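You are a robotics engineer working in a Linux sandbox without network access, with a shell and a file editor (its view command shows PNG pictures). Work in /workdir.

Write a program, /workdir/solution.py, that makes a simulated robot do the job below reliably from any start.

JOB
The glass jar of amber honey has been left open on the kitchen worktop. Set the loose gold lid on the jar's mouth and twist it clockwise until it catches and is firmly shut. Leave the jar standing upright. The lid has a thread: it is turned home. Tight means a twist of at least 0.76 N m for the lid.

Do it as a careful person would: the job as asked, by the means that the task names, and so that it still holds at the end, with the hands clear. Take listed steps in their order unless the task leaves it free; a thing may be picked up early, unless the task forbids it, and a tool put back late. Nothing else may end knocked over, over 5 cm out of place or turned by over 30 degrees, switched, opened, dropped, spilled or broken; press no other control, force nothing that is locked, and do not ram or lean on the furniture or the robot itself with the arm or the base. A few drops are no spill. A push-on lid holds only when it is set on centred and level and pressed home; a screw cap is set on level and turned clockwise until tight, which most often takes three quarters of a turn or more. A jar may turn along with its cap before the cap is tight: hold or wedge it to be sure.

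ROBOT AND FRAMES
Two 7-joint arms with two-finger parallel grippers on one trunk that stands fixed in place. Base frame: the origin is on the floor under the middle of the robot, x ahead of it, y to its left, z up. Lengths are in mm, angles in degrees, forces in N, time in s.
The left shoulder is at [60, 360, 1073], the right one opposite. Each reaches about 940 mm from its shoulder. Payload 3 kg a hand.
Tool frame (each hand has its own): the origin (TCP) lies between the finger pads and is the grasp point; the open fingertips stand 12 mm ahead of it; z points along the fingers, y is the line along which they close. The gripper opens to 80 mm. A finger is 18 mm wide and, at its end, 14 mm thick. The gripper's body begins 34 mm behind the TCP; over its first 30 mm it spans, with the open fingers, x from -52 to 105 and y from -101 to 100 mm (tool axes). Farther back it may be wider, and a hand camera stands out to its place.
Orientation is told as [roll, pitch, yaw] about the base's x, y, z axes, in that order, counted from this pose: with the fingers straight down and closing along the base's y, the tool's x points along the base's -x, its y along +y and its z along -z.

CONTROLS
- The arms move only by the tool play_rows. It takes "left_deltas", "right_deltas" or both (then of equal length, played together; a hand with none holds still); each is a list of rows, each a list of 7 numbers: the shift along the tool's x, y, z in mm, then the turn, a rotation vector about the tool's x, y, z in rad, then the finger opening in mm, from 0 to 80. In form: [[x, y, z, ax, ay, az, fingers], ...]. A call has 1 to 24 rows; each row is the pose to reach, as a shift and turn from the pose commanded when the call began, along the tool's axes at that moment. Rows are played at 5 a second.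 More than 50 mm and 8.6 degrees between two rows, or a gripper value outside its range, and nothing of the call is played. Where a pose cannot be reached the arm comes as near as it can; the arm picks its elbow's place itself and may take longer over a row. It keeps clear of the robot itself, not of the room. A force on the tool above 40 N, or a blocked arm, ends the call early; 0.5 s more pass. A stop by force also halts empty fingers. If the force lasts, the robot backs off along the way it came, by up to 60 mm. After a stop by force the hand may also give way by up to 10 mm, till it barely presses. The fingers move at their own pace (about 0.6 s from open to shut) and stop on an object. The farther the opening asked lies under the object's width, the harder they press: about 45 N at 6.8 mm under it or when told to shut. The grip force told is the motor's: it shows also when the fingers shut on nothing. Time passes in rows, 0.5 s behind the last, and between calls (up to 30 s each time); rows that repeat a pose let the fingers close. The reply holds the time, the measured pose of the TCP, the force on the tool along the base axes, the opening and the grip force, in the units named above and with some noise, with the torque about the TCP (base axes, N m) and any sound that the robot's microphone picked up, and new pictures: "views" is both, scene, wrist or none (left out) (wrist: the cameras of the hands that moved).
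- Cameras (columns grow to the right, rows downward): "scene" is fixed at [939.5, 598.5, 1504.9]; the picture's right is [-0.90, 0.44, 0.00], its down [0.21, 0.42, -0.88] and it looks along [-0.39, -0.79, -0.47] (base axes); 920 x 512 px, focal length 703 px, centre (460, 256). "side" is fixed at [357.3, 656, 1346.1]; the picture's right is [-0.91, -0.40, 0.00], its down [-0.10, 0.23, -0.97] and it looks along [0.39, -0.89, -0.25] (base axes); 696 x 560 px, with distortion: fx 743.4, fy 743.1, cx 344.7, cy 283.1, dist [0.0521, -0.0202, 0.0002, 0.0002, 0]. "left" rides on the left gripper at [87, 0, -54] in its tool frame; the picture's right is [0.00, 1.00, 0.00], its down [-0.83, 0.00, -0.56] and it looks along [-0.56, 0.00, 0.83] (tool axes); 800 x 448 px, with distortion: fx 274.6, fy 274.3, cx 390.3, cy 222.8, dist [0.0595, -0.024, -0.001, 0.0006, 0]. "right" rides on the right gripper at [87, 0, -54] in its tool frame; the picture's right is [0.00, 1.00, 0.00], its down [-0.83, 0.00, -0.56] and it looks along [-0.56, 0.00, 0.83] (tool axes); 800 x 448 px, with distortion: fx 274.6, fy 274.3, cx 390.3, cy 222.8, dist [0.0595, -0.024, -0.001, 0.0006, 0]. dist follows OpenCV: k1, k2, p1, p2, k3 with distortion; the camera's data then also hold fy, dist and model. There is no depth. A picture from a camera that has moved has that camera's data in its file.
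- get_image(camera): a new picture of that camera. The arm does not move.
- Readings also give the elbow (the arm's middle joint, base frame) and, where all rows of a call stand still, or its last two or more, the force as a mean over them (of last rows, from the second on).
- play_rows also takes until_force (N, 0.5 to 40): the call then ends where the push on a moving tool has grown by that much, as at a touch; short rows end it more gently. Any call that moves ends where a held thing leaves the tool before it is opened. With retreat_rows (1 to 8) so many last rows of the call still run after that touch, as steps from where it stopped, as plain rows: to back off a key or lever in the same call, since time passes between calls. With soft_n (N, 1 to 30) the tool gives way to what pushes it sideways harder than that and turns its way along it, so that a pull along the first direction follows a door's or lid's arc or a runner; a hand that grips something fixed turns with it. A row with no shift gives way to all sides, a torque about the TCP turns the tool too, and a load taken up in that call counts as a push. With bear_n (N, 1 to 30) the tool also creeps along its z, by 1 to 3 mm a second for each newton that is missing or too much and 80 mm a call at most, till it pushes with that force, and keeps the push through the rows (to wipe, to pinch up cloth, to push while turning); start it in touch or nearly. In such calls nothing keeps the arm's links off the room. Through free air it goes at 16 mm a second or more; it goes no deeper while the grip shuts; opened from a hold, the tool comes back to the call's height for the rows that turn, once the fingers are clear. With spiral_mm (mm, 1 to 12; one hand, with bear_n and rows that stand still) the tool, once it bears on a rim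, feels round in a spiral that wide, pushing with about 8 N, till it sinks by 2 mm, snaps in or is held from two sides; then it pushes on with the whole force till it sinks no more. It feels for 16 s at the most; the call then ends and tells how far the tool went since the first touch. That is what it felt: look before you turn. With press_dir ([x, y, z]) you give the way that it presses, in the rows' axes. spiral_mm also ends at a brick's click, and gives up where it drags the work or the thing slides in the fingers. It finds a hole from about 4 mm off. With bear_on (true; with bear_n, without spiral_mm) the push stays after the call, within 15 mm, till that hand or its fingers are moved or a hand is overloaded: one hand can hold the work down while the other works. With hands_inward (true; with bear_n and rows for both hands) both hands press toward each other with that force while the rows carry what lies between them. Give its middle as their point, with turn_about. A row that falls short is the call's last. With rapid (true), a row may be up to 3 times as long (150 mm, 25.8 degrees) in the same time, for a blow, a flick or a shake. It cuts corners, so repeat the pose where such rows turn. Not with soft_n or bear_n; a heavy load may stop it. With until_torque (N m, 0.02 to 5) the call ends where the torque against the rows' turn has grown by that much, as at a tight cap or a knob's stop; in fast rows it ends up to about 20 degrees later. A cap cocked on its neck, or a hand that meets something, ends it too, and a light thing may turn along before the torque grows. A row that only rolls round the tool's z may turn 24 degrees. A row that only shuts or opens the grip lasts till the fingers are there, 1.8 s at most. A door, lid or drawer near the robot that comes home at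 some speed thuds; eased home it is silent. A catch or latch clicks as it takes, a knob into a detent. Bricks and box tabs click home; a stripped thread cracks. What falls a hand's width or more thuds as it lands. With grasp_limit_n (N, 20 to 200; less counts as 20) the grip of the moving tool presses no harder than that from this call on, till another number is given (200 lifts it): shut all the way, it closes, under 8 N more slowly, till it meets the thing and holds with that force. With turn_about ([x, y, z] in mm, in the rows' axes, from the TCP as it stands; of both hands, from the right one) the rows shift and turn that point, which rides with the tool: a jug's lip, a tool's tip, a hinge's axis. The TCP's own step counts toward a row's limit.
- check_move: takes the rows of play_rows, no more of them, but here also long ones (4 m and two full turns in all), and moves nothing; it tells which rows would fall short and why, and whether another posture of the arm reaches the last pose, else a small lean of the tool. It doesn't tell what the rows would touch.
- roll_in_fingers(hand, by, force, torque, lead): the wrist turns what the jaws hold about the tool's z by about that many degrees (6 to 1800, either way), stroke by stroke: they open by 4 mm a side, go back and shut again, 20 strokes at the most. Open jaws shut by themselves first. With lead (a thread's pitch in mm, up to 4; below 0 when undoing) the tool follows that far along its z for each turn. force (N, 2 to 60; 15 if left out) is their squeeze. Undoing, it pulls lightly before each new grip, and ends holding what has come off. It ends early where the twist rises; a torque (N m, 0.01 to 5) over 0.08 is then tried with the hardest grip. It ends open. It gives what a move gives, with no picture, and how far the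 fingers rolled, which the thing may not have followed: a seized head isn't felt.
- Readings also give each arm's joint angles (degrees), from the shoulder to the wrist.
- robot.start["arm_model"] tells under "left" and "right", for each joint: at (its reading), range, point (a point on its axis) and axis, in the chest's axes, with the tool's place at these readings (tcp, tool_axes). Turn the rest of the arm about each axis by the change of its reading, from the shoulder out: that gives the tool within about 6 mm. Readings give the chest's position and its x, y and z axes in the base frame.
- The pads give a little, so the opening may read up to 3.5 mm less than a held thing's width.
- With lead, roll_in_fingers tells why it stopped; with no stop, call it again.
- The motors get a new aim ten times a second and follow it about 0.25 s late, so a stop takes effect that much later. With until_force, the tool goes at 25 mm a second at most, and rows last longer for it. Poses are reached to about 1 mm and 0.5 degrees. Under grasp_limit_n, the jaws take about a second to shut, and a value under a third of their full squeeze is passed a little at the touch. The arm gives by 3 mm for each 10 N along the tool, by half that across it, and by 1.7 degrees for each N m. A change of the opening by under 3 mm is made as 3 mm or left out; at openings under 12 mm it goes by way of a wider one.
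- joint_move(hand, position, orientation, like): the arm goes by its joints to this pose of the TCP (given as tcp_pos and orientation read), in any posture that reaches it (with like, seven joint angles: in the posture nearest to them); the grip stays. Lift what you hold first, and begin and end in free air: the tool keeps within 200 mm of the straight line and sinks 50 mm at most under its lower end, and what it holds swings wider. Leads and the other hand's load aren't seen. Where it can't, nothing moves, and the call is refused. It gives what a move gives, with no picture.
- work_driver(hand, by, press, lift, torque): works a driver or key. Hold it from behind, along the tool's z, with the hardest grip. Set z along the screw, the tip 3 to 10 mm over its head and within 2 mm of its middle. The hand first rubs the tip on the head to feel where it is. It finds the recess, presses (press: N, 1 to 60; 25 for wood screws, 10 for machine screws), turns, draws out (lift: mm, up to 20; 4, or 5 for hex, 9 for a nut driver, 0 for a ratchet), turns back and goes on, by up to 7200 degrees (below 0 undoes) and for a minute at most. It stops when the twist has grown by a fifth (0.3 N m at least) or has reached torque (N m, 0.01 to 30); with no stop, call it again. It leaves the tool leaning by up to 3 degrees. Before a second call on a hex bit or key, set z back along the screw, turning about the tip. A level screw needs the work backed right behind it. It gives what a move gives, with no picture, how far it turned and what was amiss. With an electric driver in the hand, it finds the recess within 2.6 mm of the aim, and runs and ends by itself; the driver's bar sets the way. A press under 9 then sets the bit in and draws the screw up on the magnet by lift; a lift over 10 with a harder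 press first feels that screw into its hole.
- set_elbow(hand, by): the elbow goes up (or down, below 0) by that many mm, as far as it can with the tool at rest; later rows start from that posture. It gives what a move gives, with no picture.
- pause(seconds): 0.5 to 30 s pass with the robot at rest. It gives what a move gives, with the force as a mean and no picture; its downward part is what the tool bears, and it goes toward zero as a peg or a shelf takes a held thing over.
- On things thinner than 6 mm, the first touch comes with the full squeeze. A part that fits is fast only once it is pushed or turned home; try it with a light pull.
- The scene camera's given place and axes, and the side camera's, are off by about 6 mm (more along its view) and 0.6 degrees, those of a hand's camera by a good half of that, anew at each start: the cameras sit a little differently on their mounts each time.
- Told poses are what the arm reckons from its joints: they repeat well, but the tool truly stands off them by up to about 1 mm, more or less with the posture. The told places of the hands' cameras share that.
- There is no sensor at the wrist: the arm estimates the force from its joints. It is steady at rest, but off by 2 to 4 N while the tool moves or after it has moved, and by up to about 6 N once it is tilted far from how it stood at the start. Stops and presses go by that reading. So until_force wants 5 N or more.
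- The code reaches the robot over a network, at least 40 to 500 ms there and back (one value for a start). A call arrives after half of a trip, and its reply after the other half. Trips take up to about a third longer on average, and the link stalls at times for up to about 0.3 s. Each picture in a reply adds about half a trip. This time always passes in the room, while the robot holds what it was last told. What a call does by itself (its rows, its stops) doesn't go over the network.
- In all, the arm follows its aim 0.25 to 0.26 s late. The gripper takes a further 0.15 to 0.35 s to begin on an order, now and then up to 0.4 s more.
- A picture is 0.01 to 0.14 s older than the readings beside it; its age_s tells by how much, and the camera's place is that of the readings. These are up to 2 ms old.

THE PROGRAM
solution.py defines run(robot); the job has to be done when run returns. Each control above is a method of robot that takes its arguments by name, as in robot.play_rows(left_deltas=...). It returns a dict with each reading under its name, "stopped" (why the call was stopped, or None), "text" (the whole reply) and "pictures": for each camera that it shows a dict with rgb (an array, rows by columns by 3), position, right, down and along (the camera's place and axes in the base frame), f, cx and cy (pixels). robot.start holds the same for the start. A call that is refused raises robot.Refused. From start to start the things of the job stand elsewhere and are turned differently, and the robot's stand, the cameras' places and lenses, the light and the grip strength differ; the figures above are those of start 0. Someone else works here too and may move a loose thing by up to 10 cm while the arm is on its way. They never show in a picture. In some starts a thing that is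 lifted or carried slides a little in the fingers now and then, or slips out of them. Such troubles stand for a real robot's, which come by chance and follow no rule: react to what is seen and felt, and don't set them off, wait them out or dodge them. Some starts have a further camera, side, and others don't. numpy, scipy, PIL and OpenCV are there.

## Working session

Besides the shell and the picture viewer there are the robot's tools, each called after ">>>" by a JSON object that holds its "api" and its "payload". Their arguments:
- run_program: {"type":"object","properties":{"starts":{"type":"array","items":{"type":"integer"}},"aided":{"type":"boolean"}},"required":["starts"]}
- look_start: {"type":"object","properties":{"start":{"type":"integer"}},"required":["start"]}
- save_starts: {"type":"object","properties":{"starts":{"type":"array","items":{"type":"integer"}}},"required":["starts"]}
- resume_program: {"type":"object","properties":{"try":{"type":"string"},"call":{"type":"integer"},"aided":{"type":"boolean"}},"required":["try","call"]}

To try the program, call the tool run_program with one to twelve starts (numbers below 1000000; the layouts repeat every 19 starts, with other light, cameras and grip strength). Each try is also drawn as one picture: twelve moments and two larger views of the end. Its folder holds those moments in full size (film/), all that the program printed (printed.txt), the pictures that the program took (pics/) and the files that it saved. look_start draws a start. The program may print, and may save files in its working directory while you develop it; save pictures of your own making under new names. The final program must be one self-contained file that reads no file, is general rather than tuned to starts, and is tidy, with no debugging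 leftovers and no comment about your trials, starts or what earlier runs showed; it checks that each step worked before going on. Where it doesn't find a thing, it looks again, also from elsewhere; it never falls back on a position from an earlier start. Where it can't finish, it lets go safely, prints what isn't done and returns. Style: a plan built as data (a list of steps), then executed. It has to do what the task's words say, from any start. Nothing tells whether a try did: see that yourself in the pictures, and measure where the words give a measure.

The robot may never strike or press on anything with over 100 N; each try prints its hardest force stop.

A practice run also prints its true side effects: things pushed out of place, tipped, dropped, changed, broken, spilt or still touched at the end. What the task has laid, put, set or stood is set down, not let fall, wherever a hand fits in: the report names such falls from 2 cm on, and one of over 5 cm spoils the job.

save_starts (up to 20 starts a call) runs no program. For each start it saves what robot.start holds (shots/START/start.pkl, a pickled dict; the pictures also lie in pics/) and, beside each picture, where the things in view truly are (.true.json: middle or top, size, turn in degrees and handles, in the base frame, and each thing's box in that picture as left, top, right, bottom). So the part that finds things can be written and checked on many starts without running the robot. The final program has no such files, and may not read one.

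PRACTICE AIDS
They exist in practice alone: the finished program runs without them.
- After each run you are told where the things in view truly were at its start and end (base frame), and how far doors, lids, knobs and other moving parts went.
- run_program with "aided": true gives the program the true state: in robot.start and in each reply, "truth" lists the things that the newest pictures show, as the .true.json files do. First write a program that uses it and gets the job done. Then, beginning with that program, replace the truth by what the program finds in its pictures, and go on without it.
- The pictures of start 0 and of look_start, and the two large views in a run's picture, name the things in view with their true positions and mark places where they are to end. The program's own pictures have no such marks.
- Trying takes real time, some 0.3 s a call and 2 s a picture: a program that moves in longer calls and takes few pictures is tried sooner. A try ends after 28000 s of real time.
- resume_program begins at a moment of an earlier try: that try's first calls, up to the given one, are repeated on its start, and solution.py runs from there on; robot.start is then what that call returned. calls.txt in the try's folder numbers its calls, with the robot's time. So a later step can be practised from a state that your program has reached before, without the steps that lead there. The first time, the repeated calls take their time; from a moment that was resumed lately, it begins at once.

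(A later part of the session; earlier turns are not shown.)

View /workdir/m_left.png

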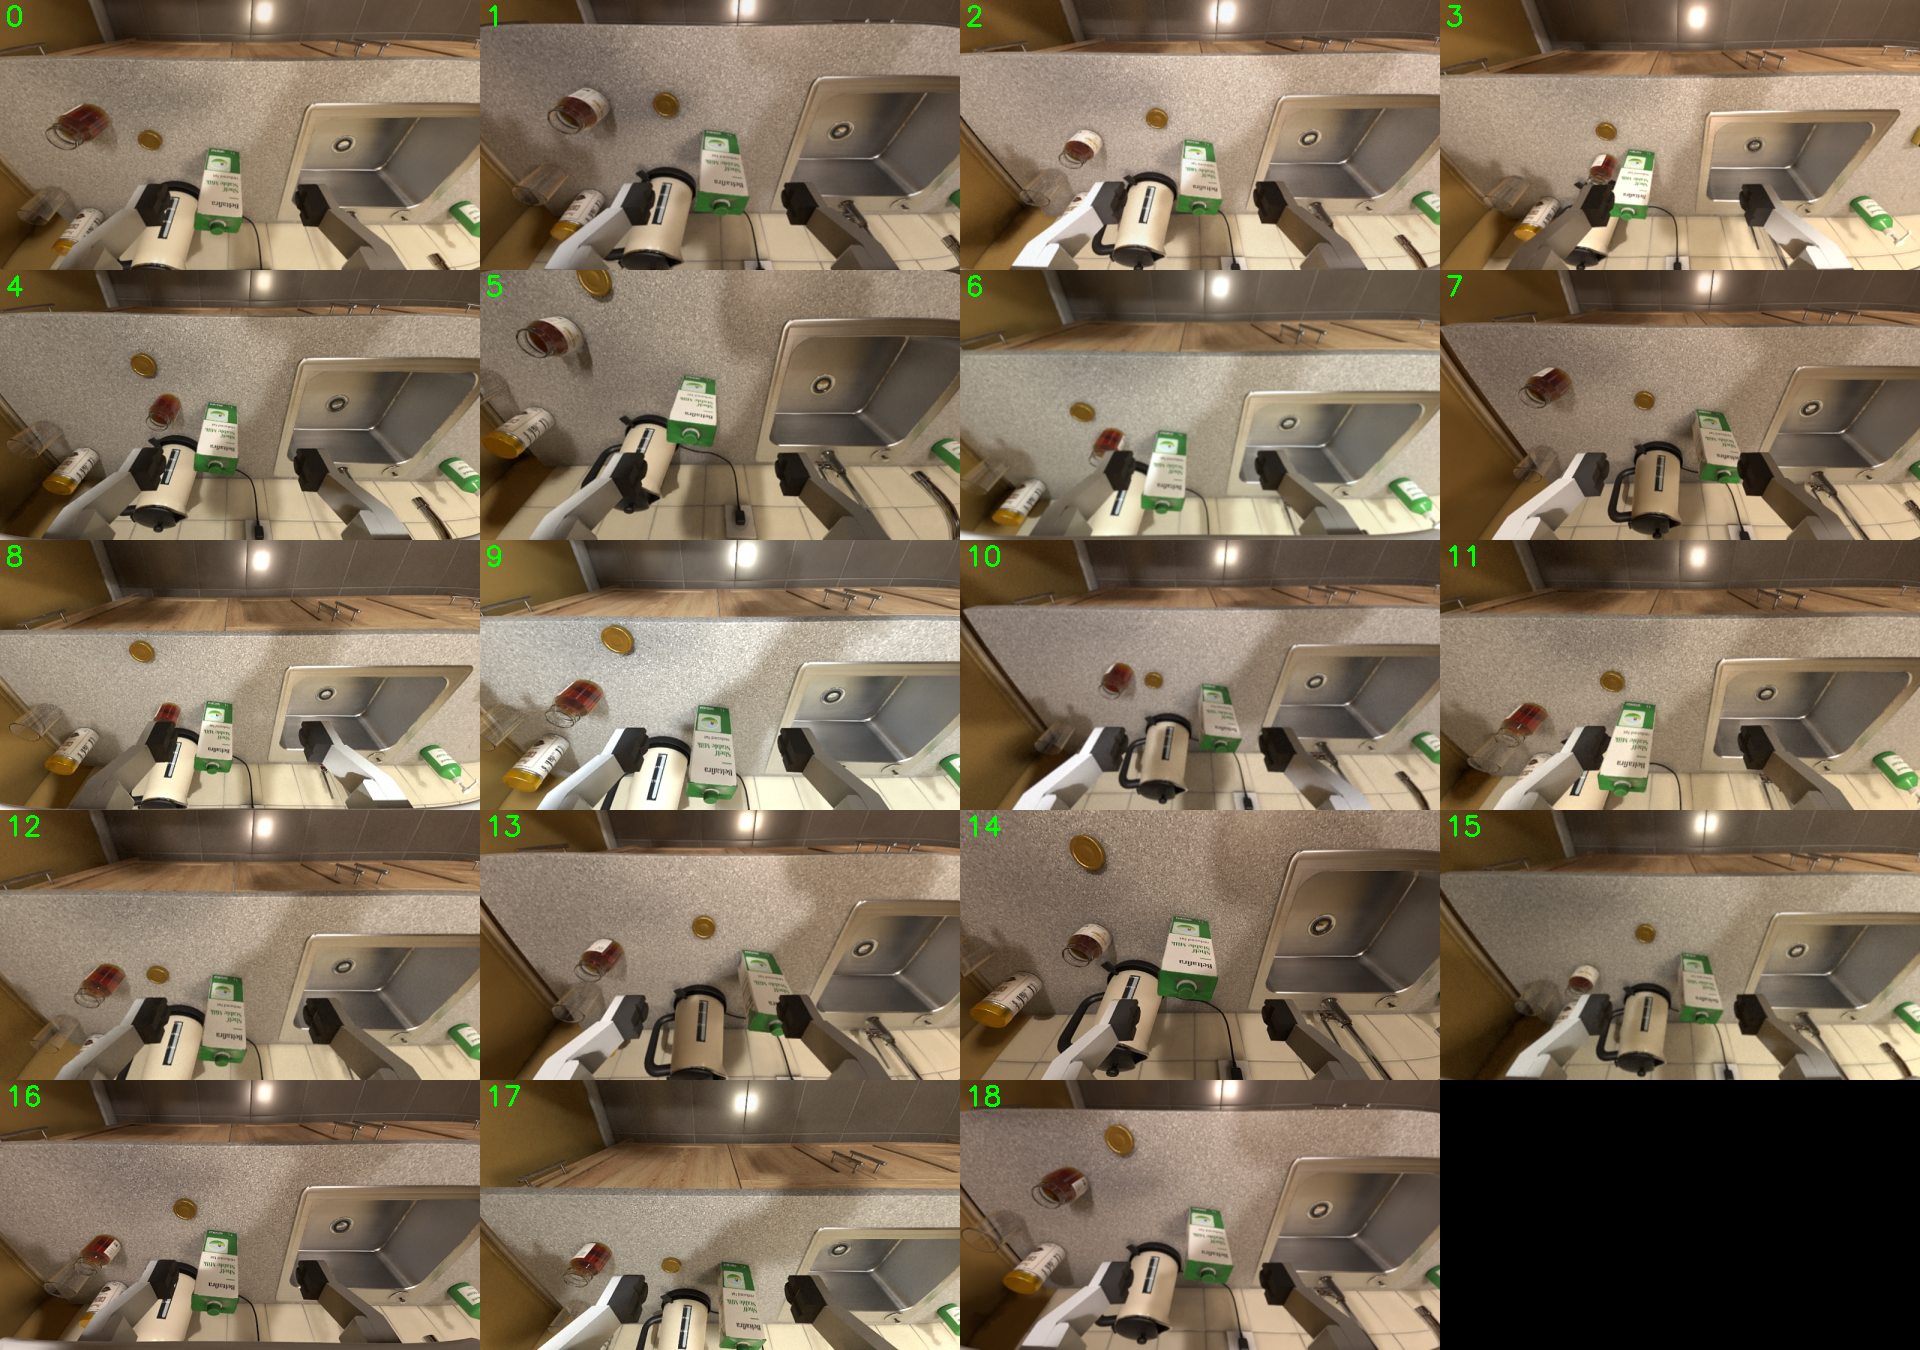

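View /workdir/m_scene.png

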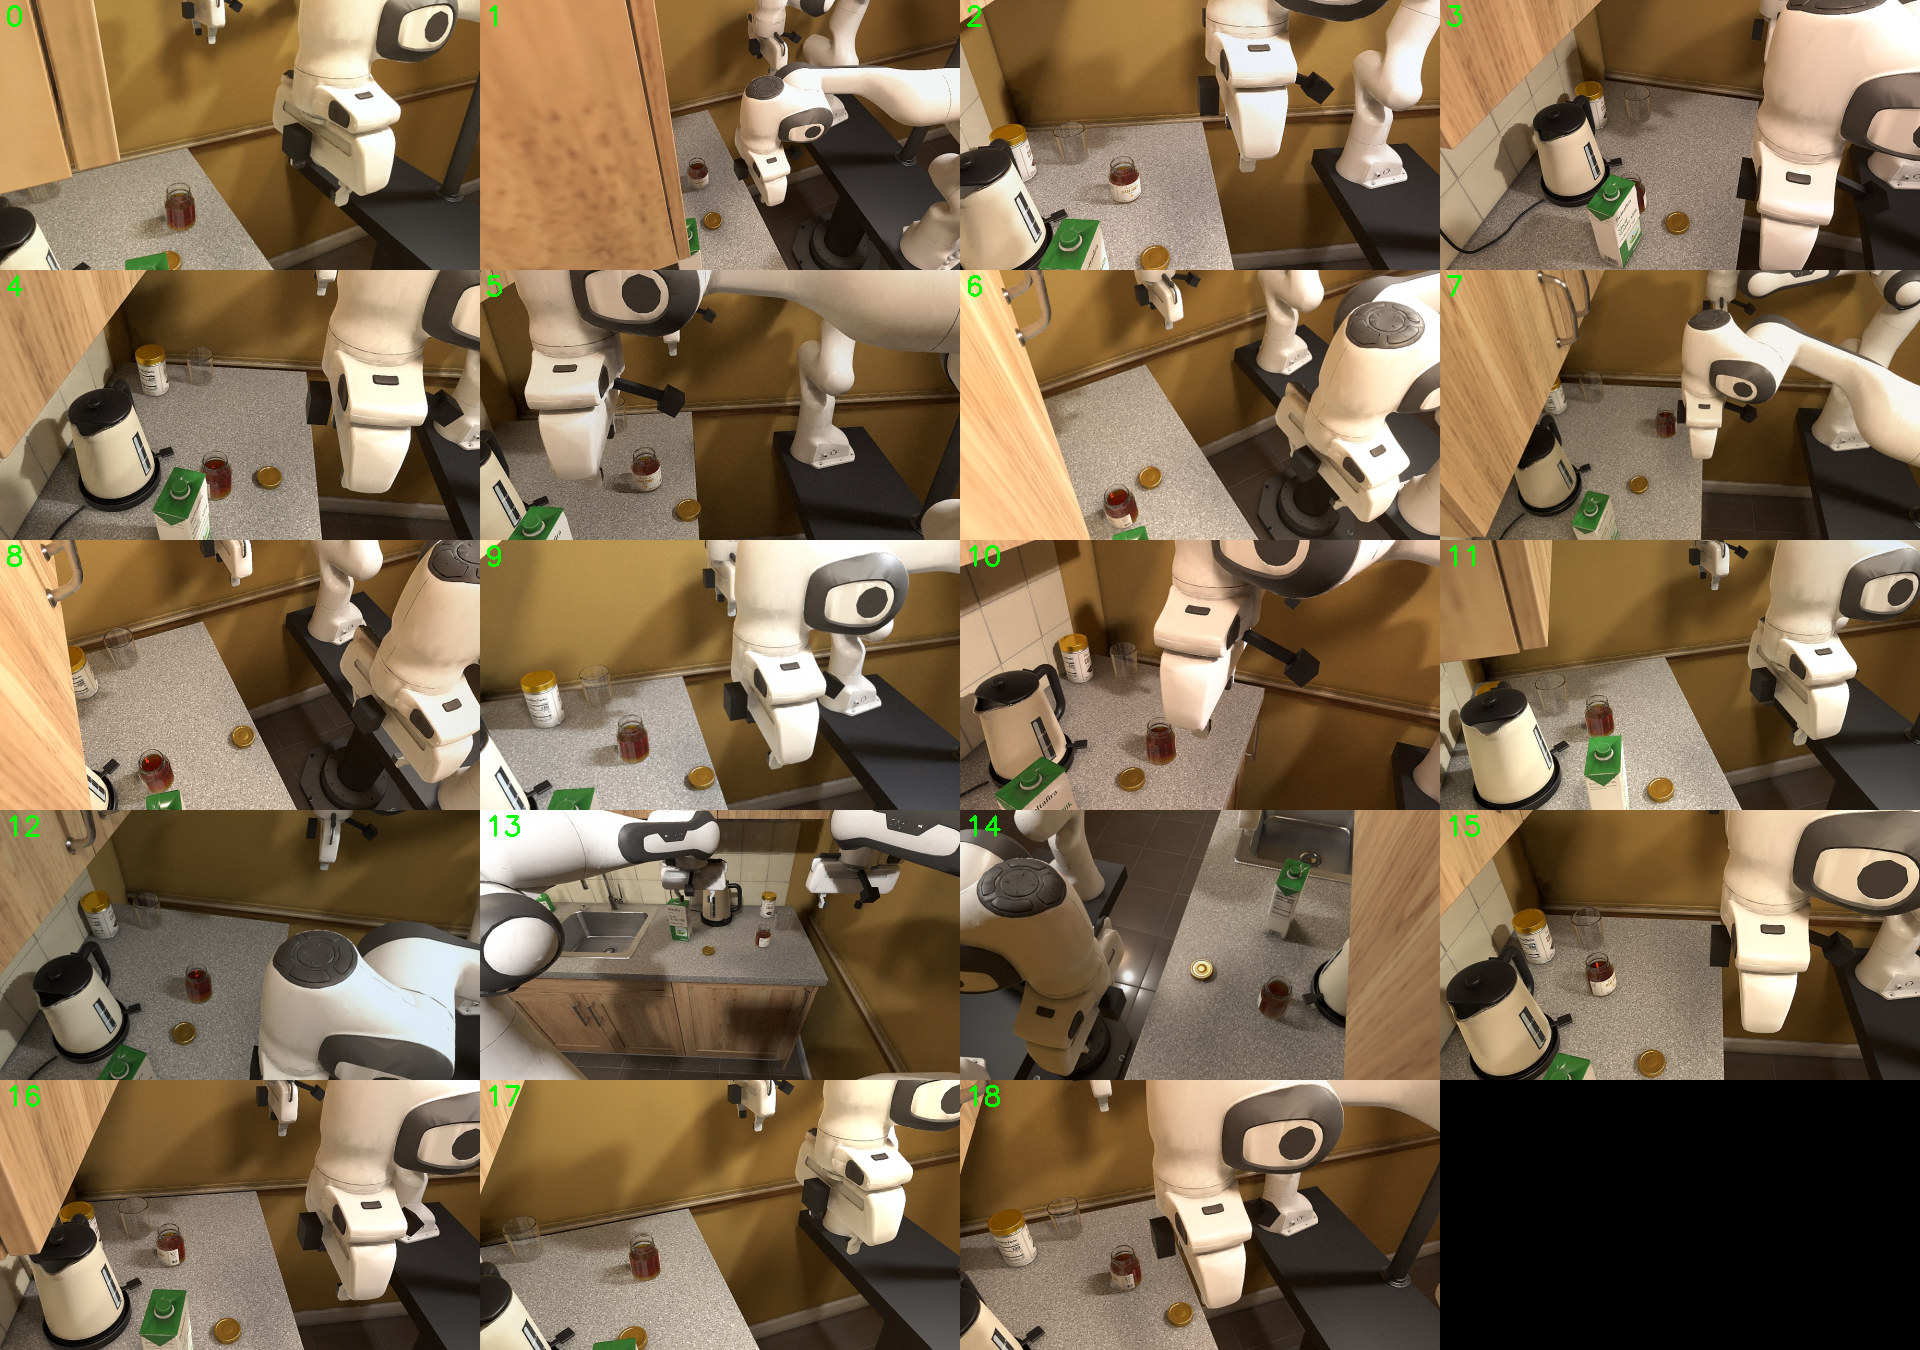

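```bash
cd /workdir; cat > summ.py <<'E'
import pickle,json,glob,sys,os
import numpy as np
for i in sorted(int(x) for x in os.listdir('shots')):
    s=pickle.load(open(f'shots/{i}/start.pkl','rb'))
    T={}
    for f in glob.glob(f'shots/{i}/pics/*.true.json'):
        for t in json.load(open(f))['things']:
            T[(t['name'],tuple(t.get('centre',[0])))]=t
    print(i,[k[:2] for k in s['pictures']],'L',s['left_tcp_pos'],'R',s['right_tcp_pos'],s['chest position'][2], 'f',s['pictures']['left']['f'],s['pictures']['left']['rgb'].shape[:2])
    for k,t in sorted(T.items()):
        if t['name']=='lid' and t.get('size',[0])[0]==27: continue
        print('    ',' '.join(str(v) for a,v in t.items() if a not in('box','tilt')))
E
python3 summ.py
```

```text
0 ['sc', 'ri', 'le', 'si'] L [645.9, 260.6, 1218.4] R [583.6, -326.7, 1280.9] 1073.0 f 274.6 (448, 800)
     honey jar [755.0, -74.0, 958.0] [70.0, 70.0, 96.0] 10.0 [910.0, 1006.0]
     lid [822.0, 40.0, 917.0] [60.0, 59.0, 14.0] 90.0 [910.0, 924.0]
     shelf stable milk carton [888.0, 230.0, 1011.0] [90.0, 61.0, 203.0] -100.0 [910.0, 1113.0]
1 ['sc', 'ri', 'le', 'si'] L [652.1, 220.8, 1222.9] R [461.2, -150.7, 1273.2] 1072.9 f 274.6 (448, 800)
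     honey jar [726.0, -59.0, 958.0] [70.0, 70.0, 96.0] -179.0 [910.0, 1006.0]
     kettle lid [1029.0, 65.0, 1125.0] [[1028.0, 81.0, 1148.0]] turns [1.0, 0.0, 0.0] [1028.0, 6.0, 1125.0] -0.0 [0.0, 82.0]
     kettle switch [931.0, 12.0, 948.0] [[927.0, 10.0, 952.0]] turns [0.5, -0.87, 0.0] [965.0, 32.0, 948.0] 0.0 [0.0, 14.0]
     lid [730.0, 106.0, 917.0] [60.0, 59.0, 14.0] 90.0 [910.0, 924.0]
     shelf stable milk carton [838.0, 230.0, 1011.0] [90.0, 61.0, 203.0] -100.0 [910.0, 1113.0]
2 ['sc', 'ri', 'le', 'si'] L [599.2, 168.9, 1254.7] R [538.1, -331.2, 1207.2] 1073.1 f 274.6 (448, 800)
     honey jar [799.0, -131.0, 958.0] [70.0, 70.0, 96.0] -152.0 [910.0, 1006.0]
     lid [730.0, 71.0, 917.0] [60.0, 59.0, 14.0] 90.0 [910.0, 924.0]
     shelf stable milk carton [838.0, 180.0, 1011.0] [90.0, 61.0, 203.0] -100.0 [910.0, 1113.0]
3 ['sc', 'ri', 'le', 'si'] L [497.9, 344.1, 1275.3] R [520.5, -156.1, 1219.3] 1073.0 f 274.6 (448, 800)
     honey jar [803.0, 113.0, 958.0] [70.0, 70.0, 96.0] -7.0 [910.0, 1006.0]
     lid [680.0, 140.0, 917.0] [60.0, 59.0, 14.0] 90.0 [910.0, 924.0]
     shelf stable milk carton [788.0, 230.0, 1011.0] [90.0, 61.0, 203.0] -100.0 [910.0, 1113.0]
4 ['sc', 'ri', 'le', 'si'] L [612.0, 267.4, 1268.6] R [598.9, -254.6, 1264.2] 1073.0 f 274.6 (448, 800)
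     honey jar [806.0, 76.0, 958.0] [70.0, 70.0, 96.0] 72.0 [910.0, 1006.0]
     lid [688.0, 40.0, 917.0] [60.0, 59.0, 14.0] 90.0 [910.0, 924.0]
     shelf stable milk carton [838.0, 230.0, 1011.0] [90.0, 61.0, 203.0] -100.0 [910.0, 1113.0]
5 ['sc', 'ri', 'le', 'si'] L [598.1, 272.7, 1276.9] R [517.2, -223.8, 1223.9] 1072.8 f 274.6 (448, 800)
     cocoa tin [847.0, -270.0, 973.0] [78.0, 78.0, 126.0] -80.0 [910.0, 1036.0]
     honey jar [600.0, -65.0, 958.0] [70.0, 70.0, 96.0] 179.0 [910.0, 1006.0]
     kettle lid [928.0, 65.0, 1125.0] [[928.0, 81.0, 1148.0]] turns [1.0, 0.0, 0.0] [928.0, 7.0, 1125.0] -0.0 [0.0, 82.0]
     lid [499.0, 40.0, 917.0] [60.0, 59.0, 14.0] 90.0 [910.0, 924.0]
     lid [847.0, -270.0, 1030.0] [86.0, 86.0, 18.0] -80.0 [1021.0, 1039.0]
     shelf stable milk carton [738.0, 230.0, 1011.0] [90.0, 61.0, 203.0] -100.0 [910.0, 1113.0]
     tumbler [719.0, -330.0, 956.0] [80.0, 78.0, 92.0] 90.0 [910.0, 1002.0]
     wall cupboard light button [833.0, 400.0, 1406.0] [[833.0, 400.0, 1404.0]] slides [0.0, 0.0, 1.0] -0.0 [0.0, 2.0]
6 ['sc', 'ri', 'le', 'si'] L [544.4, 298.8, 1221.4] R [564.7, -256.3, 1186.7] 1072.8 f 274.6 (448, 800)
     honey jar [823.0, 55.0, 958.0] [70.0, 70.0, 96.0] 103.0 [910.0, 1006.0]
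     lid [730.0, -2.0, 917.0] [60.0, 59.0, 14.0] 90.0 [910.0, 924.0]
     shelf stable milk carton [838.0, 230.0, 1011.0] [90.0, 61.0, 203.0] -100.0 [910.0, 1113.0]
7 ['sc', 'ri', 'le', 'si'] L [593.0, 122.1, 1262.7] R [546.4, -368.9, 1211.0] 1073.0 f 274.6 (448, 800)
     honey jar [705.0, -181.0, 958.0] [70.0, 70.0, 96.0] -12.0 [910.0, 1006.0]
     lid [768.0, 40.0, 917.0] [60.0, 59.0, 14.0] 90.0 [910.0, 924.0]
     shelf stable milk carton [838.0, 230.0, 1011.0] [90.0, 61.0, 203.0] -100.0 [910.0, 1113.0]
8 ['sc', 'ri', 'le', 'si'] L [457.9, 285.6, 1259.3] R [515.0, -185.8, 1244.2] 1073.1 f 274.6 (448, 800)
     honey jar [791.0, 65.0, 958.0] [70.0, 70.0, 96.0] 39.0 [910.0, 1006.0]
     lid [570.0, 40.0, 917.0] [60.0, 59.0, 14.0] 90.0 [910.0, 924.0]
     shelf stable milk carton [788.0, 230.0, 1011.0] [90.0, 61.0, 203.0] -100.0 [910.0, 1113.0]
     tumbler [790.0, -330.0, 956.0] [80.0, 78.0, 92.0] 90.0 [910.0, 1002.0]
9 ['sc', 'ri', 'le', 'si'] L [613.7, 236.6, 1188.4] R [539.9, -214.1, 1210.3] 1073.1 f 274.6 (448, 800)
     honey jar [798.0, -79.0, 958.0] [70.0, 70.0, 96.0] 23.0 [910.0, 1006.0]
     lid [662.0, 40.0, 917.0] [60.0, 59.0, 14.0] 90.0 [910.0, 924.0]
     shelf stable milk carton [888.0, 230.0, 1011.0] [90.0, 61.0, 203.0] -100.0 [910.0, 1113.0]
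10 ['sc', 'ri', 'le', 'si'] L [561.4, 168.4, 1286.6] R [612.5, -236.9, 1193.6] 1072.7 f 274.6 (448, 800)
     honey jar [757.0, -52.0, 958.0] [70.0, 70.0, 96.0] 19.0 [910.0, 1006.0]
     lid [786.0, 40.0, 917.0] [60.0, 59.0, 14.0] 90.0 [910.0, 924.0]
     shelf stable milk carton [838.0, 230.0, 1011.0] [90.0, 61.0, 203.0] -100.0 [910.0, 1113.0]
11 ['sc', 'ri', 'le', 'si'] L [567.6, 278.5, 1201.7] R [490.4, -274.2, 1234.6] 1073.0 f 274.6 (448, 800)
     honey jar [835.0, -115.0, 958.0] [70.0, 70.0, 96.0] 15.0 [910.0, 1006.0]
     lid [730.0, 125.0, 917.0] [60.0, 59.0, 14.0] 90.0 [910.0, 924.0]
     shelf stable milk carton [838.0, 180.0, 1011.0] [90.0, 61.0, 203.0] -100.0 [910.0, 1113.0]
12 ['sc', 'ri', 'le', 'si'] L [597.9, 255.5, 1207.4] R [560.5, -342.3, 1213.8] 1073.2 f 274.6 (448, 800)
     honey jar [843.0, -86.0, 958.0] [70.0, 70.0, 96.0] 28.0 [910.0, 1006.0]
     lid [849.0, 40.0, 917.0] [60.0, 59.0, 14.0] 90.0 [910.0, 924.0]
     shelf stable milk carton [888.0, 230.0, 1011.0] [90.0, 61.0, 203.0] -100.0 [910.0, 1113.0]
13 ['sc', 'ri', 'le', 'si'] L [572.7, 113.7, 1224.9] R [447.2, -294.5, 1274.5] 1072.9 f 274.6 (448, 800)
     honey jar [748.0, -163.0, 958.0] [70.0, 70.0, 96.0] -29.0 [910.0, 1006.0]
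     kettle lid [979.0, 65.0, 1125.0] [[978.0, 81.0, 1148.0]] turns [1.0, 0.0, 0.0] [978.0, 6.0, 1125.0] -0.0 [0.0, 82.0]
     kettle switch [881.0, 12.0, 948.0] [[877.0, 10.0, 952.0]] turns [0.5, -0.87, 0.0] [915.0, 32.0, 948.0] 0.0 [0.0, 14.0]
     lid [680.0, 90.0, 917.0] [60.0, 59.0, 14.0] 90.0 [910.0, 924.0]
     shelf stable milk carton [788.0, 230.0, 1011.0] [90.0, 61.0, 203.0] -100.0 [910.0, 1113.0]
14 ['sc', 'ri', 'le', 'si'] L [626.4, 247.2, 1226.5] R [472.4, -227.8, 1186.7] 1073.0 f 274.6 (448, 800)
     honey jar [755.0, -7.0, 958.0] [70.0, 70.0, 96.0] -153.0 [910.0, 1006.0]
     kettle [928.0, 37.0, 1024.0] [219.0, 156.0, 196.0] -90.0 [926.0, 1122.0] [[928.0, -57.0, 1039.0]]
     kettle lid [928.0, 65.0, 1125.0] [[928.0, 81.0, 1148.0]] turns [1.0, 0.0, 0.0] [928.0, 7.0, 1125.0] -0.0 [0.0, 82.0]
     kettle switch [831.0, 13.0, 948.0] [[827.0, 10.0, 952.0]] turns [0.5, -0.87, 0.0] [865.0, 32.0, 948.0] 0.0 [0.0, 14.0]
     lid [571.0, 40.0, 917.0] [60.0, 59.0, 14.0] 90.0 [910.0, 924.0]
     shelf stable milk carton [738.0, 230.0, 1011.0] [90.0, 61.0, 203.0] -100.0 [910.0, 1113.0]
     tumbler [791.0, -330.0, 956.0] [80.0, 78.0, 92.0] 90.0 [910.0, 1002.0]
15 ['sc', 'ri', 'le', 'si'] L [575.5, 166.8, 1268.8] R [580.5, -278.1, 1257.2] 1073.0 f 274.6 (448, 800)
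     honey jar [881.0, -119.0, 958.0] [70.0, 70.0, 96.0] -112.0 [910.0, 1006.0]
     lid [730.0, 86.0, 917.0] [60.0, 59.0, 14.0] 90.0 [910.0, 924.0]
     shelf stable milk carton [838.0, 230.0, 1011.0] [90.0, 61.0, 203.0] -100.0 [910.0, 1113.0]
     wall cupboard light button [933.0, 400.0, 1406.0] [[933.0, 400.0, 1404.0]] slides [0.0, 0.0, 1.0] -0.0 [0.0, 2.0]
16 ['sc', 'ri', 'le', 'si'] L [590.3, 274.1, 1215.6] R [569.5, -196.3, 1232.1] 1073.2 f 274.6 (448, 800)
     honey jar [851.0, -103.0, 958.0] [70.0, 70.0, 96.0] 119.0 [910.0, 1006.0]
     lid [730.0, 143.0, 917.0] [60.0, 59.0, 14.0] 90.0 [910.0, 924.0]
     shelf stable milk carton [838.0, 230.0, 1011.0] [90.0, 61.0, 203.0] -100.0 [910.0, 1113.0]
17 ['sc', 'ri', 'le', 'si'] L [533.8, 168.3, 1201.3] R [493.2, -259.8, 1223.9] 1072.7 f 274.6 (448, 800)
     honey jar [801.0, -155.0, 958.0] [70.0, 70.0, 96.0] -11.0 [910.0, 1006.0]
     lid [861.0, 40.0, 917.0] [60.0, 59.0, 14.0] 90.0 [910.0, 924.0]
     shelf stable milk carton [888.0, 230.0, 1011.0] [90.0, 61.0, 203.0] -100.0 [910.0, 1113.0]
18 ['sc', 'ri', 'le', 'si'] L [543.8, 205.4, 1253.6] R [602.1, -306.1, 1292.1] 1073.0 f 274.6 (448, 800)
     cocoa tin [879.0, -270.0, 973.0] [78.0, 78.0, 126.0] -80.0 [910.0, 1036.0]
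     honey jar [626.0, -100.0, 958.0] [70.0, 70.0, 96.0] 106.0 [910.0, 1006.0]
     kettle lid [928.0, 65.0, 1125.0] [[928.0, 81.0, 1148.0]] turns [1.0, 0.0, 0.0] [928.0, 7.0, 1125.0] -0.0 [0.0, 82.0]
     lid [531.0, 40.0, 917.0] [60.0, 59.0, 14.0] 90.0 [910.0, 924.0]
     lid [879.0, -270.0, 1030.0] [86.0, 86.0, 18.0] -80.0 [1021.0, 1039.0]
     shelf stable milk carton [738.0, 230.0, 1011.0] [90.0, 61.0, 203.0] -100.0 [910.0, 1113.0]
     tumbler [751.0, -330.0, 956.0] [80.0, 78.0, 92.0] 90.0 [910.0, 1002.0]
     wall cupboard light button [833.0, 400.0, 1406.0] [[833.0, 400.0, 1404.0]] slides [0.0, 0.0, 1.0] -0.0 [0.0, 2.0]
```

View /workdir/m_right.png

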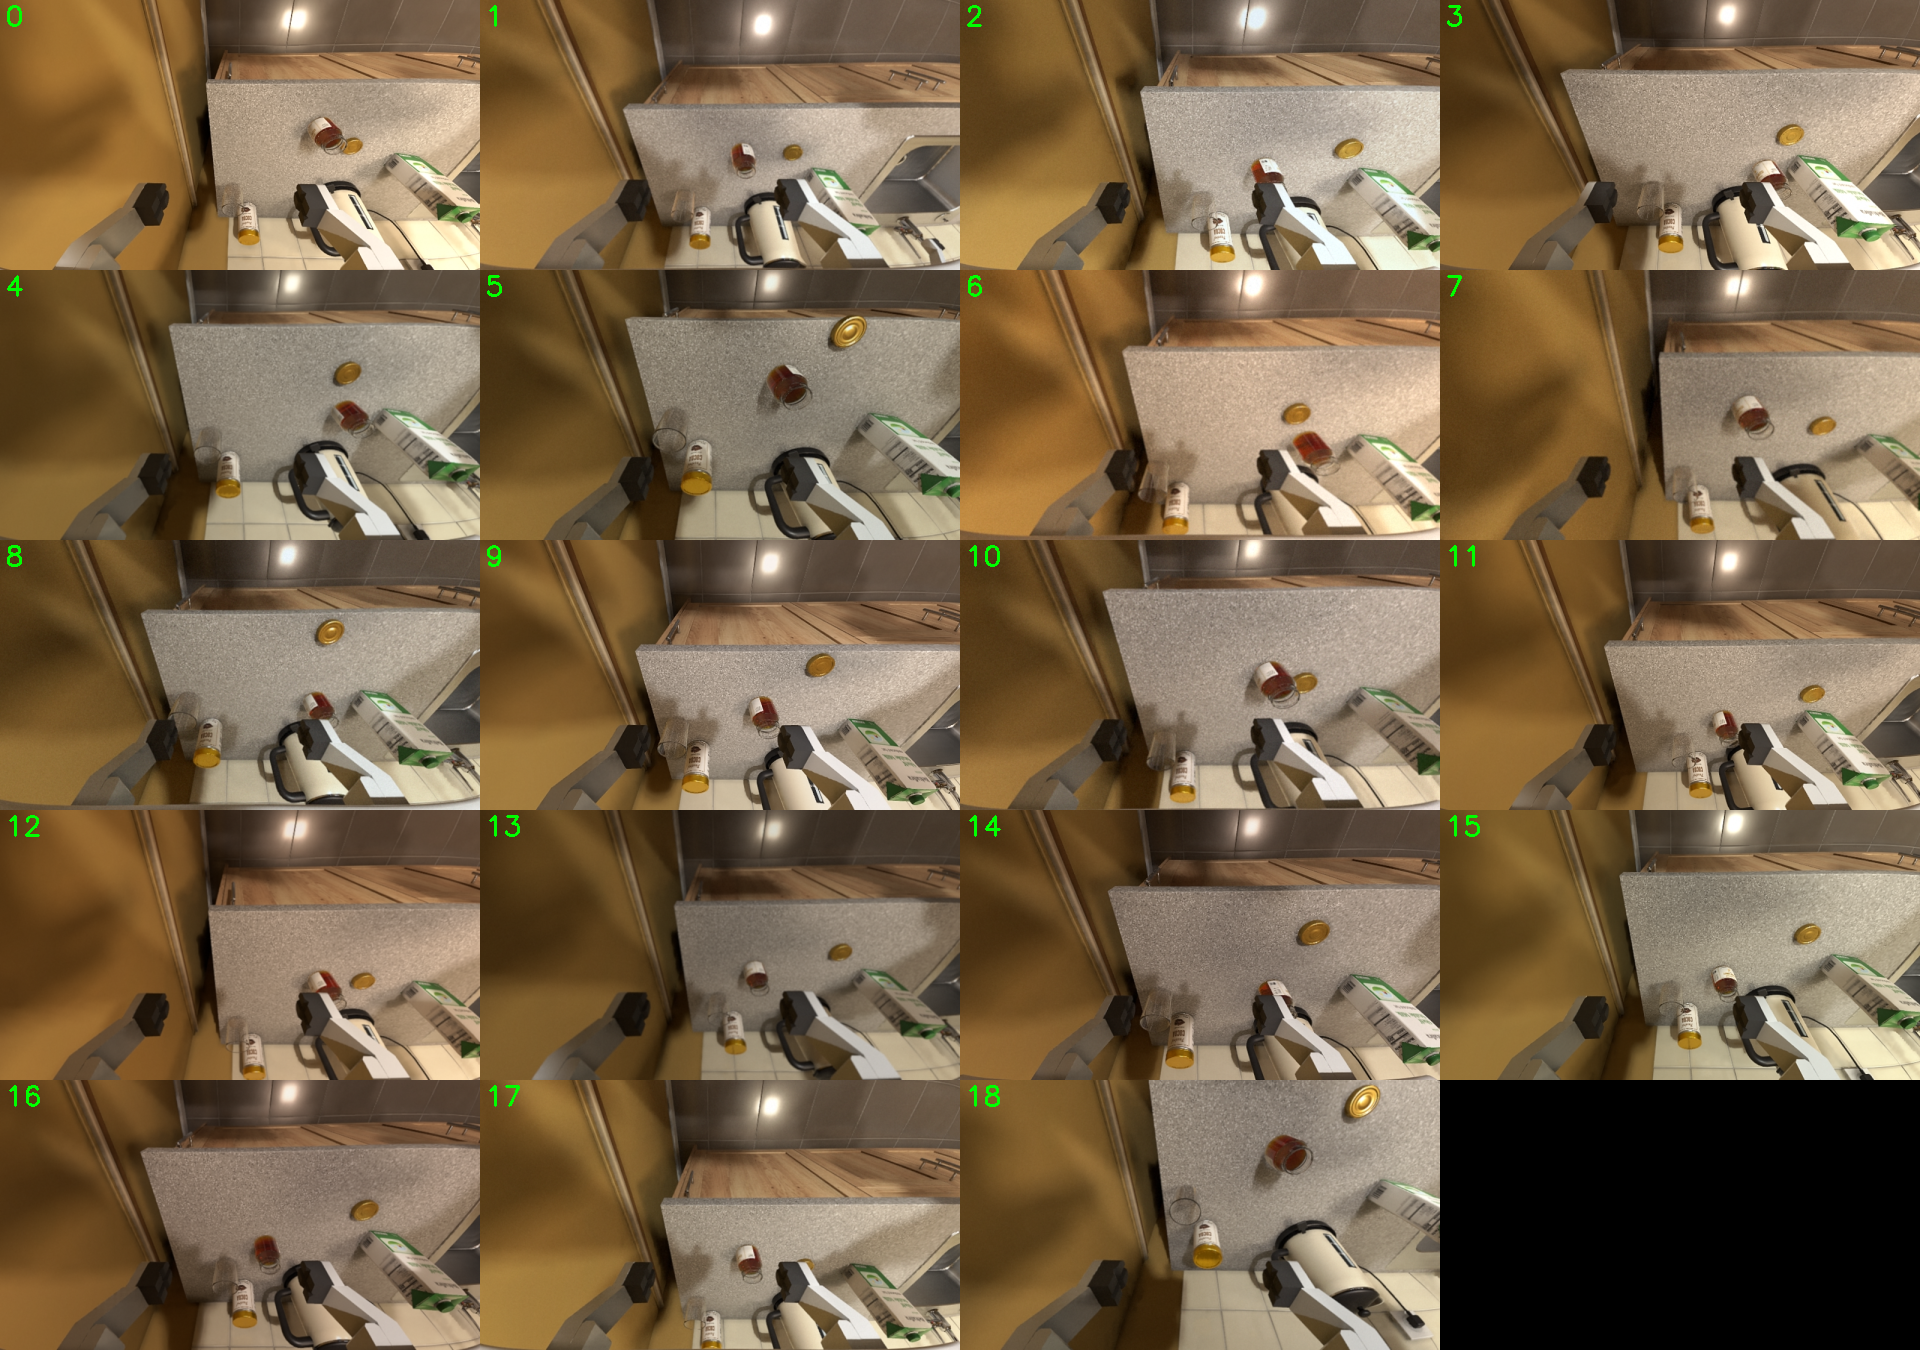

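```bash
mkdir -p /workdir/dev; cd /workdir/dev; cat > lib0.py <<'E'
import numpy as np, cv2, time, pickle
from scipy.spatial.transform import Rotation as Rot
np.set_printoptions(precision=2, suppress=True, linewidth=200)
R0 = np.diag([-1., 1., -1.])
UP = np.array([0, 0, 1.])
def rot(axis, deg):
    a = np.asarray(axis, float); return Rot.from_rotvec(a / np.linalg.norm(a) * np.radians(deg)).as_matrix()
def from_rpy(o): return Rot.from_euler('xyz', o, degrees=True).as_matrix() @ R0
def to_rpy(R): return Rot.from_matrix(R @ R0).as_euler('xyz', degrees=True)
def tool(yaw=0, tilt=0):
    "yaw about vertical; tilt>0 swings the fingers away from the camera side"
    return rot(UP, yaw) @ rot([0, 1, 0], -tilt) @ R0
class Bot:
    def __init__(s, robot):
        s.r = robot; s.last = robot.start
        s.grip = {h: 80. for h in ('left', 'right')}
        s.cmd = {h: s.pose(h) for h in ('left', 'right')}
    def pose(s, h): return np.array(s.last[h + '_tcp_pos'], float), from_rpy(s.last[h + '_orientation'])
    def take(s, rep):
        s.last = {**s.last, **rep}; return rep
    def rows(s, h, poses, grip=None):
        p0, Q0 = s.cmd[h]
        g = s.grip[h] if grip is None else grip
        return [[*map(float, Q0.T @ (p - p0)), *map(float, Rot.from_matrix(Q0.T @ Q).as_rotvec()), float(g)] for p, Q in poses]
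    def line(s, h, p, Q, step=40, ang=8, start=None):
        p0, Q0 = start or s.cmd[h]
        p = p0 if p is None else np.array(p, float); Q = Q0 if Q is None else Q
        rv = Rot.from_matrix(Q0.T @ Q).as_rotvec()
        n = int(max(1, np.ceil(np.linalg.norm(p - p0) / step), np.ceil(np.degrees(np.linalg.norm(rv)) / ang)))
        return [(p0 + (p - p0) * k / n, Q0 @ Rot.from_rotvec(rv * k / n).as_matrix()) for k in range(1, n + 1)]
    def play(s, h, poses, grip=None, views='none', **kw):
        if grip is not None: s.grip[h] = grip
        while poses:
            part, poses = poses[:24], poses[24:]
            rep = s.take(s.r.play_rows(**{h + '_deltas': s.rows(h, part)}, views=views if not poses else 'none', **kw))
            if rep['stopped'] or kw:
                s.cmd[h] = s.pose(h)
                if rep['stopped']: print('STOPPED', rep['stopped']); break
            else:
                s.cmd[h] = part[-1]
                e = np.linalg.norm(s.pose(h)[0] - part[-1][0])
                if e > 4: print('SHORT', h, e, rep['text'][-400:]); s.cmd[h] = s.pose(h)
        return rep
    def move(s, h, p=None, Q=None, step=40, ang=8, **kw): return s.play(h, s.line(h, p, Q, step, ang), **kw)
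    def fingers(s, h, g, **kw): return s.play(h, [s.cmd[h]], grip=g, **kw)
    def jmove(s, h, p, Q, like=None):
        kw = {} if like is None else dict(like=[float(v) for v in like])
        rep = s.take(s.r.joint_move(hand=h, position=[float(v) for v in p], orientation=[float(v) for v in to_rpy(Q)], **kw))
        s.cmd[h] = s.pose(h); return rep
    def pic(s, c): return s.take(s.r.get_image(camera=c))['pictures'][c]
    def show(s, h, tag=''):
        L = s.last
        print(tag, 't', L['time_s'], h, L[h + '_tcp_pos'], L[h + '_orientation'], 'F', L[h + '_contact_force'], 'T', L[h + '_ft_torque'], 'w', L[h + '_gripper_width'], L[h + '_finger_force'], 'q', L[h + '_joint angles'])
def truth(rep):
    out = {}
    for t in rep.get('truth', []):
        if t['name'] == 'honey jar': out['jar'] = t
        if t['name'] == 'lid' and 50 < t['size'][0] < 70: out['lid'] = t
    return out
E
cat > e1.py <<'E'
def run(robot):
    b = Bot(robot)
    print(robot.start['truth'])
    T = truth(robot.start); jar = np.array(T['jar']['centre']); lid = np.array(T['lid']['centre'])
    # view the right hand with the left camera
    b.move('right', [480, -150, 1150], tool(0)); b.show('right')
    b.move('left', [480, 130, 1200], tool(-90, 50)); b.show('left'); b.pic('left')
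    b.move('left', [480, 50, 1240], tool(-90, 56)); b.show('left'); b.pic('left')
    b.move('right', None, tool(90)); b.show('right'); b.pic('left')
    b.move('right', None, tool(0)); b.move('right', None, tool(-90)); b.show('right'); b.pic('left')
    b.move('right', [480, -360, 1250], tool(0))
    b.move('left', [550, 130, 1200], tool(0, 0))
    b.move('left', [lid[0], lid[1], 1050], tool(0, 0)); b.show('left'); b.pic('left')
    r = b.move('left', [lid[0], lid[1], 960], tool(0, 0), views='both'); b.show('left'); print(r['text']); print(r.keys())
    b.move('left', [lid[0], lid[1], 1100], tool(0, 0))
    b.move('left', [jar[0], jar[1], 1100], tool(0, 0)); b.show('left'); b.pic('left')
    b.move('left', [jar[0], jar[1], 1040], tool(0, 0)); b.show('left'); b.pic('left')
    b.move('left', [jar[0] - 60, jar[1], 1040], tool(0, 30)); b.show('left'); b.pic('left')
    b.move('left', [jar[0] - 60, jar[1], 1020], tool(0, 45)); b.show('left'); b.pic('left')
E
cat lib0.py e1.py > ../solution.py
```

```text
(no output)
```

>>> {"api": "run_program", "payload": {"starts": [5], "aided": true}}

```text
start 5: the program ran to its end; ended at 32 s after 24 calls; force stops 0; side effects: none; picture: runs/002_start5/film.png
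truly, at the start (base frame, mm): honey jar middle [600.0, -65.0, 958.0], turned 179.0 degrees; lid middle [738.0, 230.0, 1111.0], turned -100.0 degrees; wall cupboard light button middle [833.0, 400.0, 1406.0], slid to -0.0 (shut 0.0, open 2.0); shelf stable milk carton middle [738.0, 230.0, 1011.0], turned -100.0 degrees; tumbler middle [719.0, -330.0, 956.0], turned 90.0 degrees; lid middle [847.0, -270.0, 1030.0], turned -80.0 degrees; lid middle [499.0, 40.0, 917.0], turned 90.0 degrees; kettle lid middle [928.0, 65.0, 1125.0], turned to -0.0 degrees (shut 0.0, open 82.0); cocoa tin middle [847.0, -270.0, 973.0], turned -80.0 degrees
truly, at the end (base frame, mm): honey jar middle [600.0, -65.0, 958.0], turned 179.0 degrees; lid middle [499.0, 40.0, 917.0], turned 90.0 degrees; kettle switch middle [831.0, 13.0, 948.0], turned to 0.0 degrees (shut 0.0, open 14.0); tumbler middle [719.0, -330.0, 956.0], turned 90.0 degrees; shelf stable milk carton middle [738.0, 230.0, 1011.0], turned -100.0 degrees; lid middle [738.0, 230.0, 1111.0], turned -100.0 degrees; lid middle [847.0, -270.0, 1030.0], turned -80.0 degrees; cocoa tin middle [847.0, -270.0, 973.0], turned -80.0 degrees; kettle middle [928.0, 37.0, 1024.0], turned -90.0 degrees; kettle lid middle [928.0, 65.0, 1125.0], turned to -0.0 degrees (shut 0.0, open 82.0); kettle base middle [928.0, 68.0, 921.0], turned -90.0 degrees
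truly, parts that move: wall cupboard light button slides from 0 (shut) to 2 (open) mm: -0 at the start, -0 to -0 on the way, -0 at the end; kettle lid turns from 0 (shut) to 82 (open) degrees: -0 at the start, -0 to -0 on the way, -0 at the end; kettle switch turns from 0 (shut) to 14 (open) degrees: 0 at the start, 0 to 0 on the way, 0 at the end
 80.1 0.0 q [31.3, -20.1, -6.9, 127.9, 58.1, 59.4, -91.6]
 t 9.1 right [479.8, -150.1, 1150.1] [0.0, 0.1, 89.9] F [-0.5, -0.3, 0.2] T [0.08, -0.13, 0.02] w 80.1 0.0 q [20.6, -16.3, 5.4, 124.5, 1.5, 71.8, -64.7]
 t 15.2 right [480.1, -150.6, 1150.0] [0.1, 0.3, -90.3] F [0.1, -0.4, -0.2] T [0.05, 0.06, -0.04] w 80.1 0.1 q [-1.3, -18.1, 24.7, 124.6, 8.1, 72.0, 110.2]
 t 23.2 left [498.5, 39.9, 1050.2] [-0.1, 0.1, 0.2] F [0.4, 0.4, 0.5] T [0.07, 0.27, 0.04] w 80.1 0.0 q [13.8, 0.5, 22.3, 121.1, -0.1, 58.4, 36.3]
 t 24.6 left [499.0, 39.3, 959.8] [-0.1, 0.2, 0.1] F [1.0, -0.3, 1.2] T [0.23, 0.35, -0.06] w 80.1 0.1 q [14.4, 8.1, 21.9, 126.7, -3.9, 45.9, 38.9]
time_s: 24.6
left_tcp_pos: [499.0, 39.3, 959.8]
left_orientation: [-0.1, 0.2, 0.1]
left_contact_force: [1.0, -0.3, 1.2]
left_ft_torque: [0.23, 0.35, -0.06]
left_gripper_width: 80.1
left_finger_force: 0.1
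left_joint angles: [14.4, 8.1, 21.9, 126.7, -3.9, 45.9, 38.9]
left_elbow: [169.1, 300.1, 1375.2]
right_tcp_pos: [479.2, -360.0, 1250.2]
right_orientation: [-0.2, -0.2, 0.1]
right_contact_force: [-0.1, -2.1, -0.4]
right_ft_torque: [0.28, 0.0, -0.02]
right_gripper_width: 80.1
right_finger_force: 0.1
right_joint angles: [5.2, -24.8, -4.0, 117.7, -1.9, 86.9, 1.6]
right_elbow: [2.9, -370.8, 1393.9]
left joints allow a turn about the tool's z of: [250.0, -80.0]
chest position: [-0.3, 0.1, 1072.8]
chest axes: [[1.0, 0.0, 0.0001], [0.0, 1.0, 0.0], [-0.0001, 0.0, 1.0]]
dict_keys(['stopped', 'text', 'time_s', 'left_tcp_pos', 'left_orientation', 'left_contact_force', 'left_ft_torque', 'left_gripper_width', 'left_finger_force', 'left_joint angles', 'left_elbow', 'right_tcp_pos', 'right_orientation', 'right_contact_force', 'right_ft_torque', 'right_gripper_width', 'right_finger_force', 'right_joint angles', 'right_elbow', "left joints allow a turn about the tool's z of", 'chest position', 'chest axes', 'truth', 'pictures'])
 t 27.6 left [599.9, -65.7, 1100.1] [0.0, 0.2, 0.1] F [0.2, -0.4, -0.5] T [0.07, 0.28, -0.08] w 80.1 0.0 q [21.0, 26.5, 22.4, 79.6, -9.9, 76.1, 43.8]
 t 28.7 left [599.7, -65.7, 1040.0] [-0.1, 0.1, 0.1] F [1.3, -0.4, 2.1] T [0.08, 0.29, 0.05] w 80.1 0.1 q [20.8, 27.8, 21.8, 86.4, -10.6, 67.8, 44.3]
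 t 30.3 left [539.9, -65.3, 1040.3] [-0.2, -30.1, 0.3] F [2.7, 1.8, 0.2] T [-0.16, 0.5, -0.05] w 80.1 0.0 q [29.0, 10.1, 15.9, 117.1, -40.3, 37.5, 73.6]
 t 31.4 left [539.7, -65.2, 1020.2] [0.2, -45.1, -0.2] F [3.1, 1.9, 0.7] T [-0.21, 0.56, 0.01] w 80.1 0.0 q [34.0, 10.9, 11.2, 120.5, -70.4, 34.1, 100.4]
```

```bash
cd /workdir/runs/002_start5; ls . pics film; cat calls.txt | cut -c1-150 | head -30
```

```text
.:
calls.txt
film
film.png
pics
printed.txt
solution.py

film:
00_0s.png
01_6s.png
02_6s.png
03_12s.png
04_12s.png
05_18s.png
06_18s.png
07_25s.png
08_25s.png
09_30s.png
10_30s.png
11_32s.png

pics:
000_left.json
000_left.png
000_right.json
000_right.png
000_scene.json
000_scene.png
000_side.json
000_side.png
003_left.json
003_left.png
006_left.json
006_left.png
008_left.json
008_left.png
012_left.json
012_left.png
017_left.json
017_left.png
018_left.json
018_left.png
018_scene.json
018_scene.png
021_left.json
021_left.png
023_left.json
023_left.png
026_left.json
026_left.png
028_left.json
028_left.png
1 1.2 s play_rows
2 4.4 s play_rows
3 4.5 s get_image
4 5.8 s play_rows
5 5.9 s get_image
6 9.1 s play_rows
7 9.2 s get_image
8 12.2 s play_rows
9 15.2 s play_rows
10 15.3 s get_image
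11 18.4 s play_rows
12 21.6 s play_rows
13 23.2 s play_rows
14 23.3 s get_image
15 24.6 s play_rows
16 26.1 s play_rows
17 27.6 s play_rows
18 27.6 s get_image
19 28.7 s play_rows
20 28.8 s get_image
21 30.3 s play_rows
22 30.4 s get_image
23 31.4 s play_rows
24 31.6 s get_image
```

```bash
cd /workdir/dev; cat > mont.py <<'E'
import sys,cv2,numpy as np
# mont.py out cols scale files...
out,cols,sc=sys.argv[1],int(sys.argv[2]),float(sys.argv[3])
ims=[]
for f in sys.argv[4:]:
    im=cv2.imread(f); im=cv2.resize(im,None,fx=sc,fy=sc,interpolation=cv2.INTER_AREA if sc<1 else cv2.INTER_CUBIC)
    cv2.putText(im,'/'.join(f.split('/')[-3::2]),(4,14),0,0.45,(0,255,0),1); ims.append(im)
H=max(i.shape[0] for i in ims);W=max(i.shape[1] for i in ims)
ims=[cv2.copyMakeBorder(i,0,H-i.shape[0],0,W-i.shape[1],0) for i in ims]
while len(ims)%cols: ims.append(np.zeros_like(ims[0]))
cv2.imwrite(out,np.vstack([np.hstack(ims[k:k+cols]) for k in range(0,len(ims),cols)]))
E
P=../runs/002_start5/pics; python3 mont.py a.png 2 1 $P/003_left.png $P/006_left.png $P/008_left.png $P/012_left.png; python3 mont.py b.png 2 1 $P/017_left.png $P/018_left.png $P/021_left.png $P/023_left.png $P/026_left.png $P/028_left.png
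```

```text
(no output)
```

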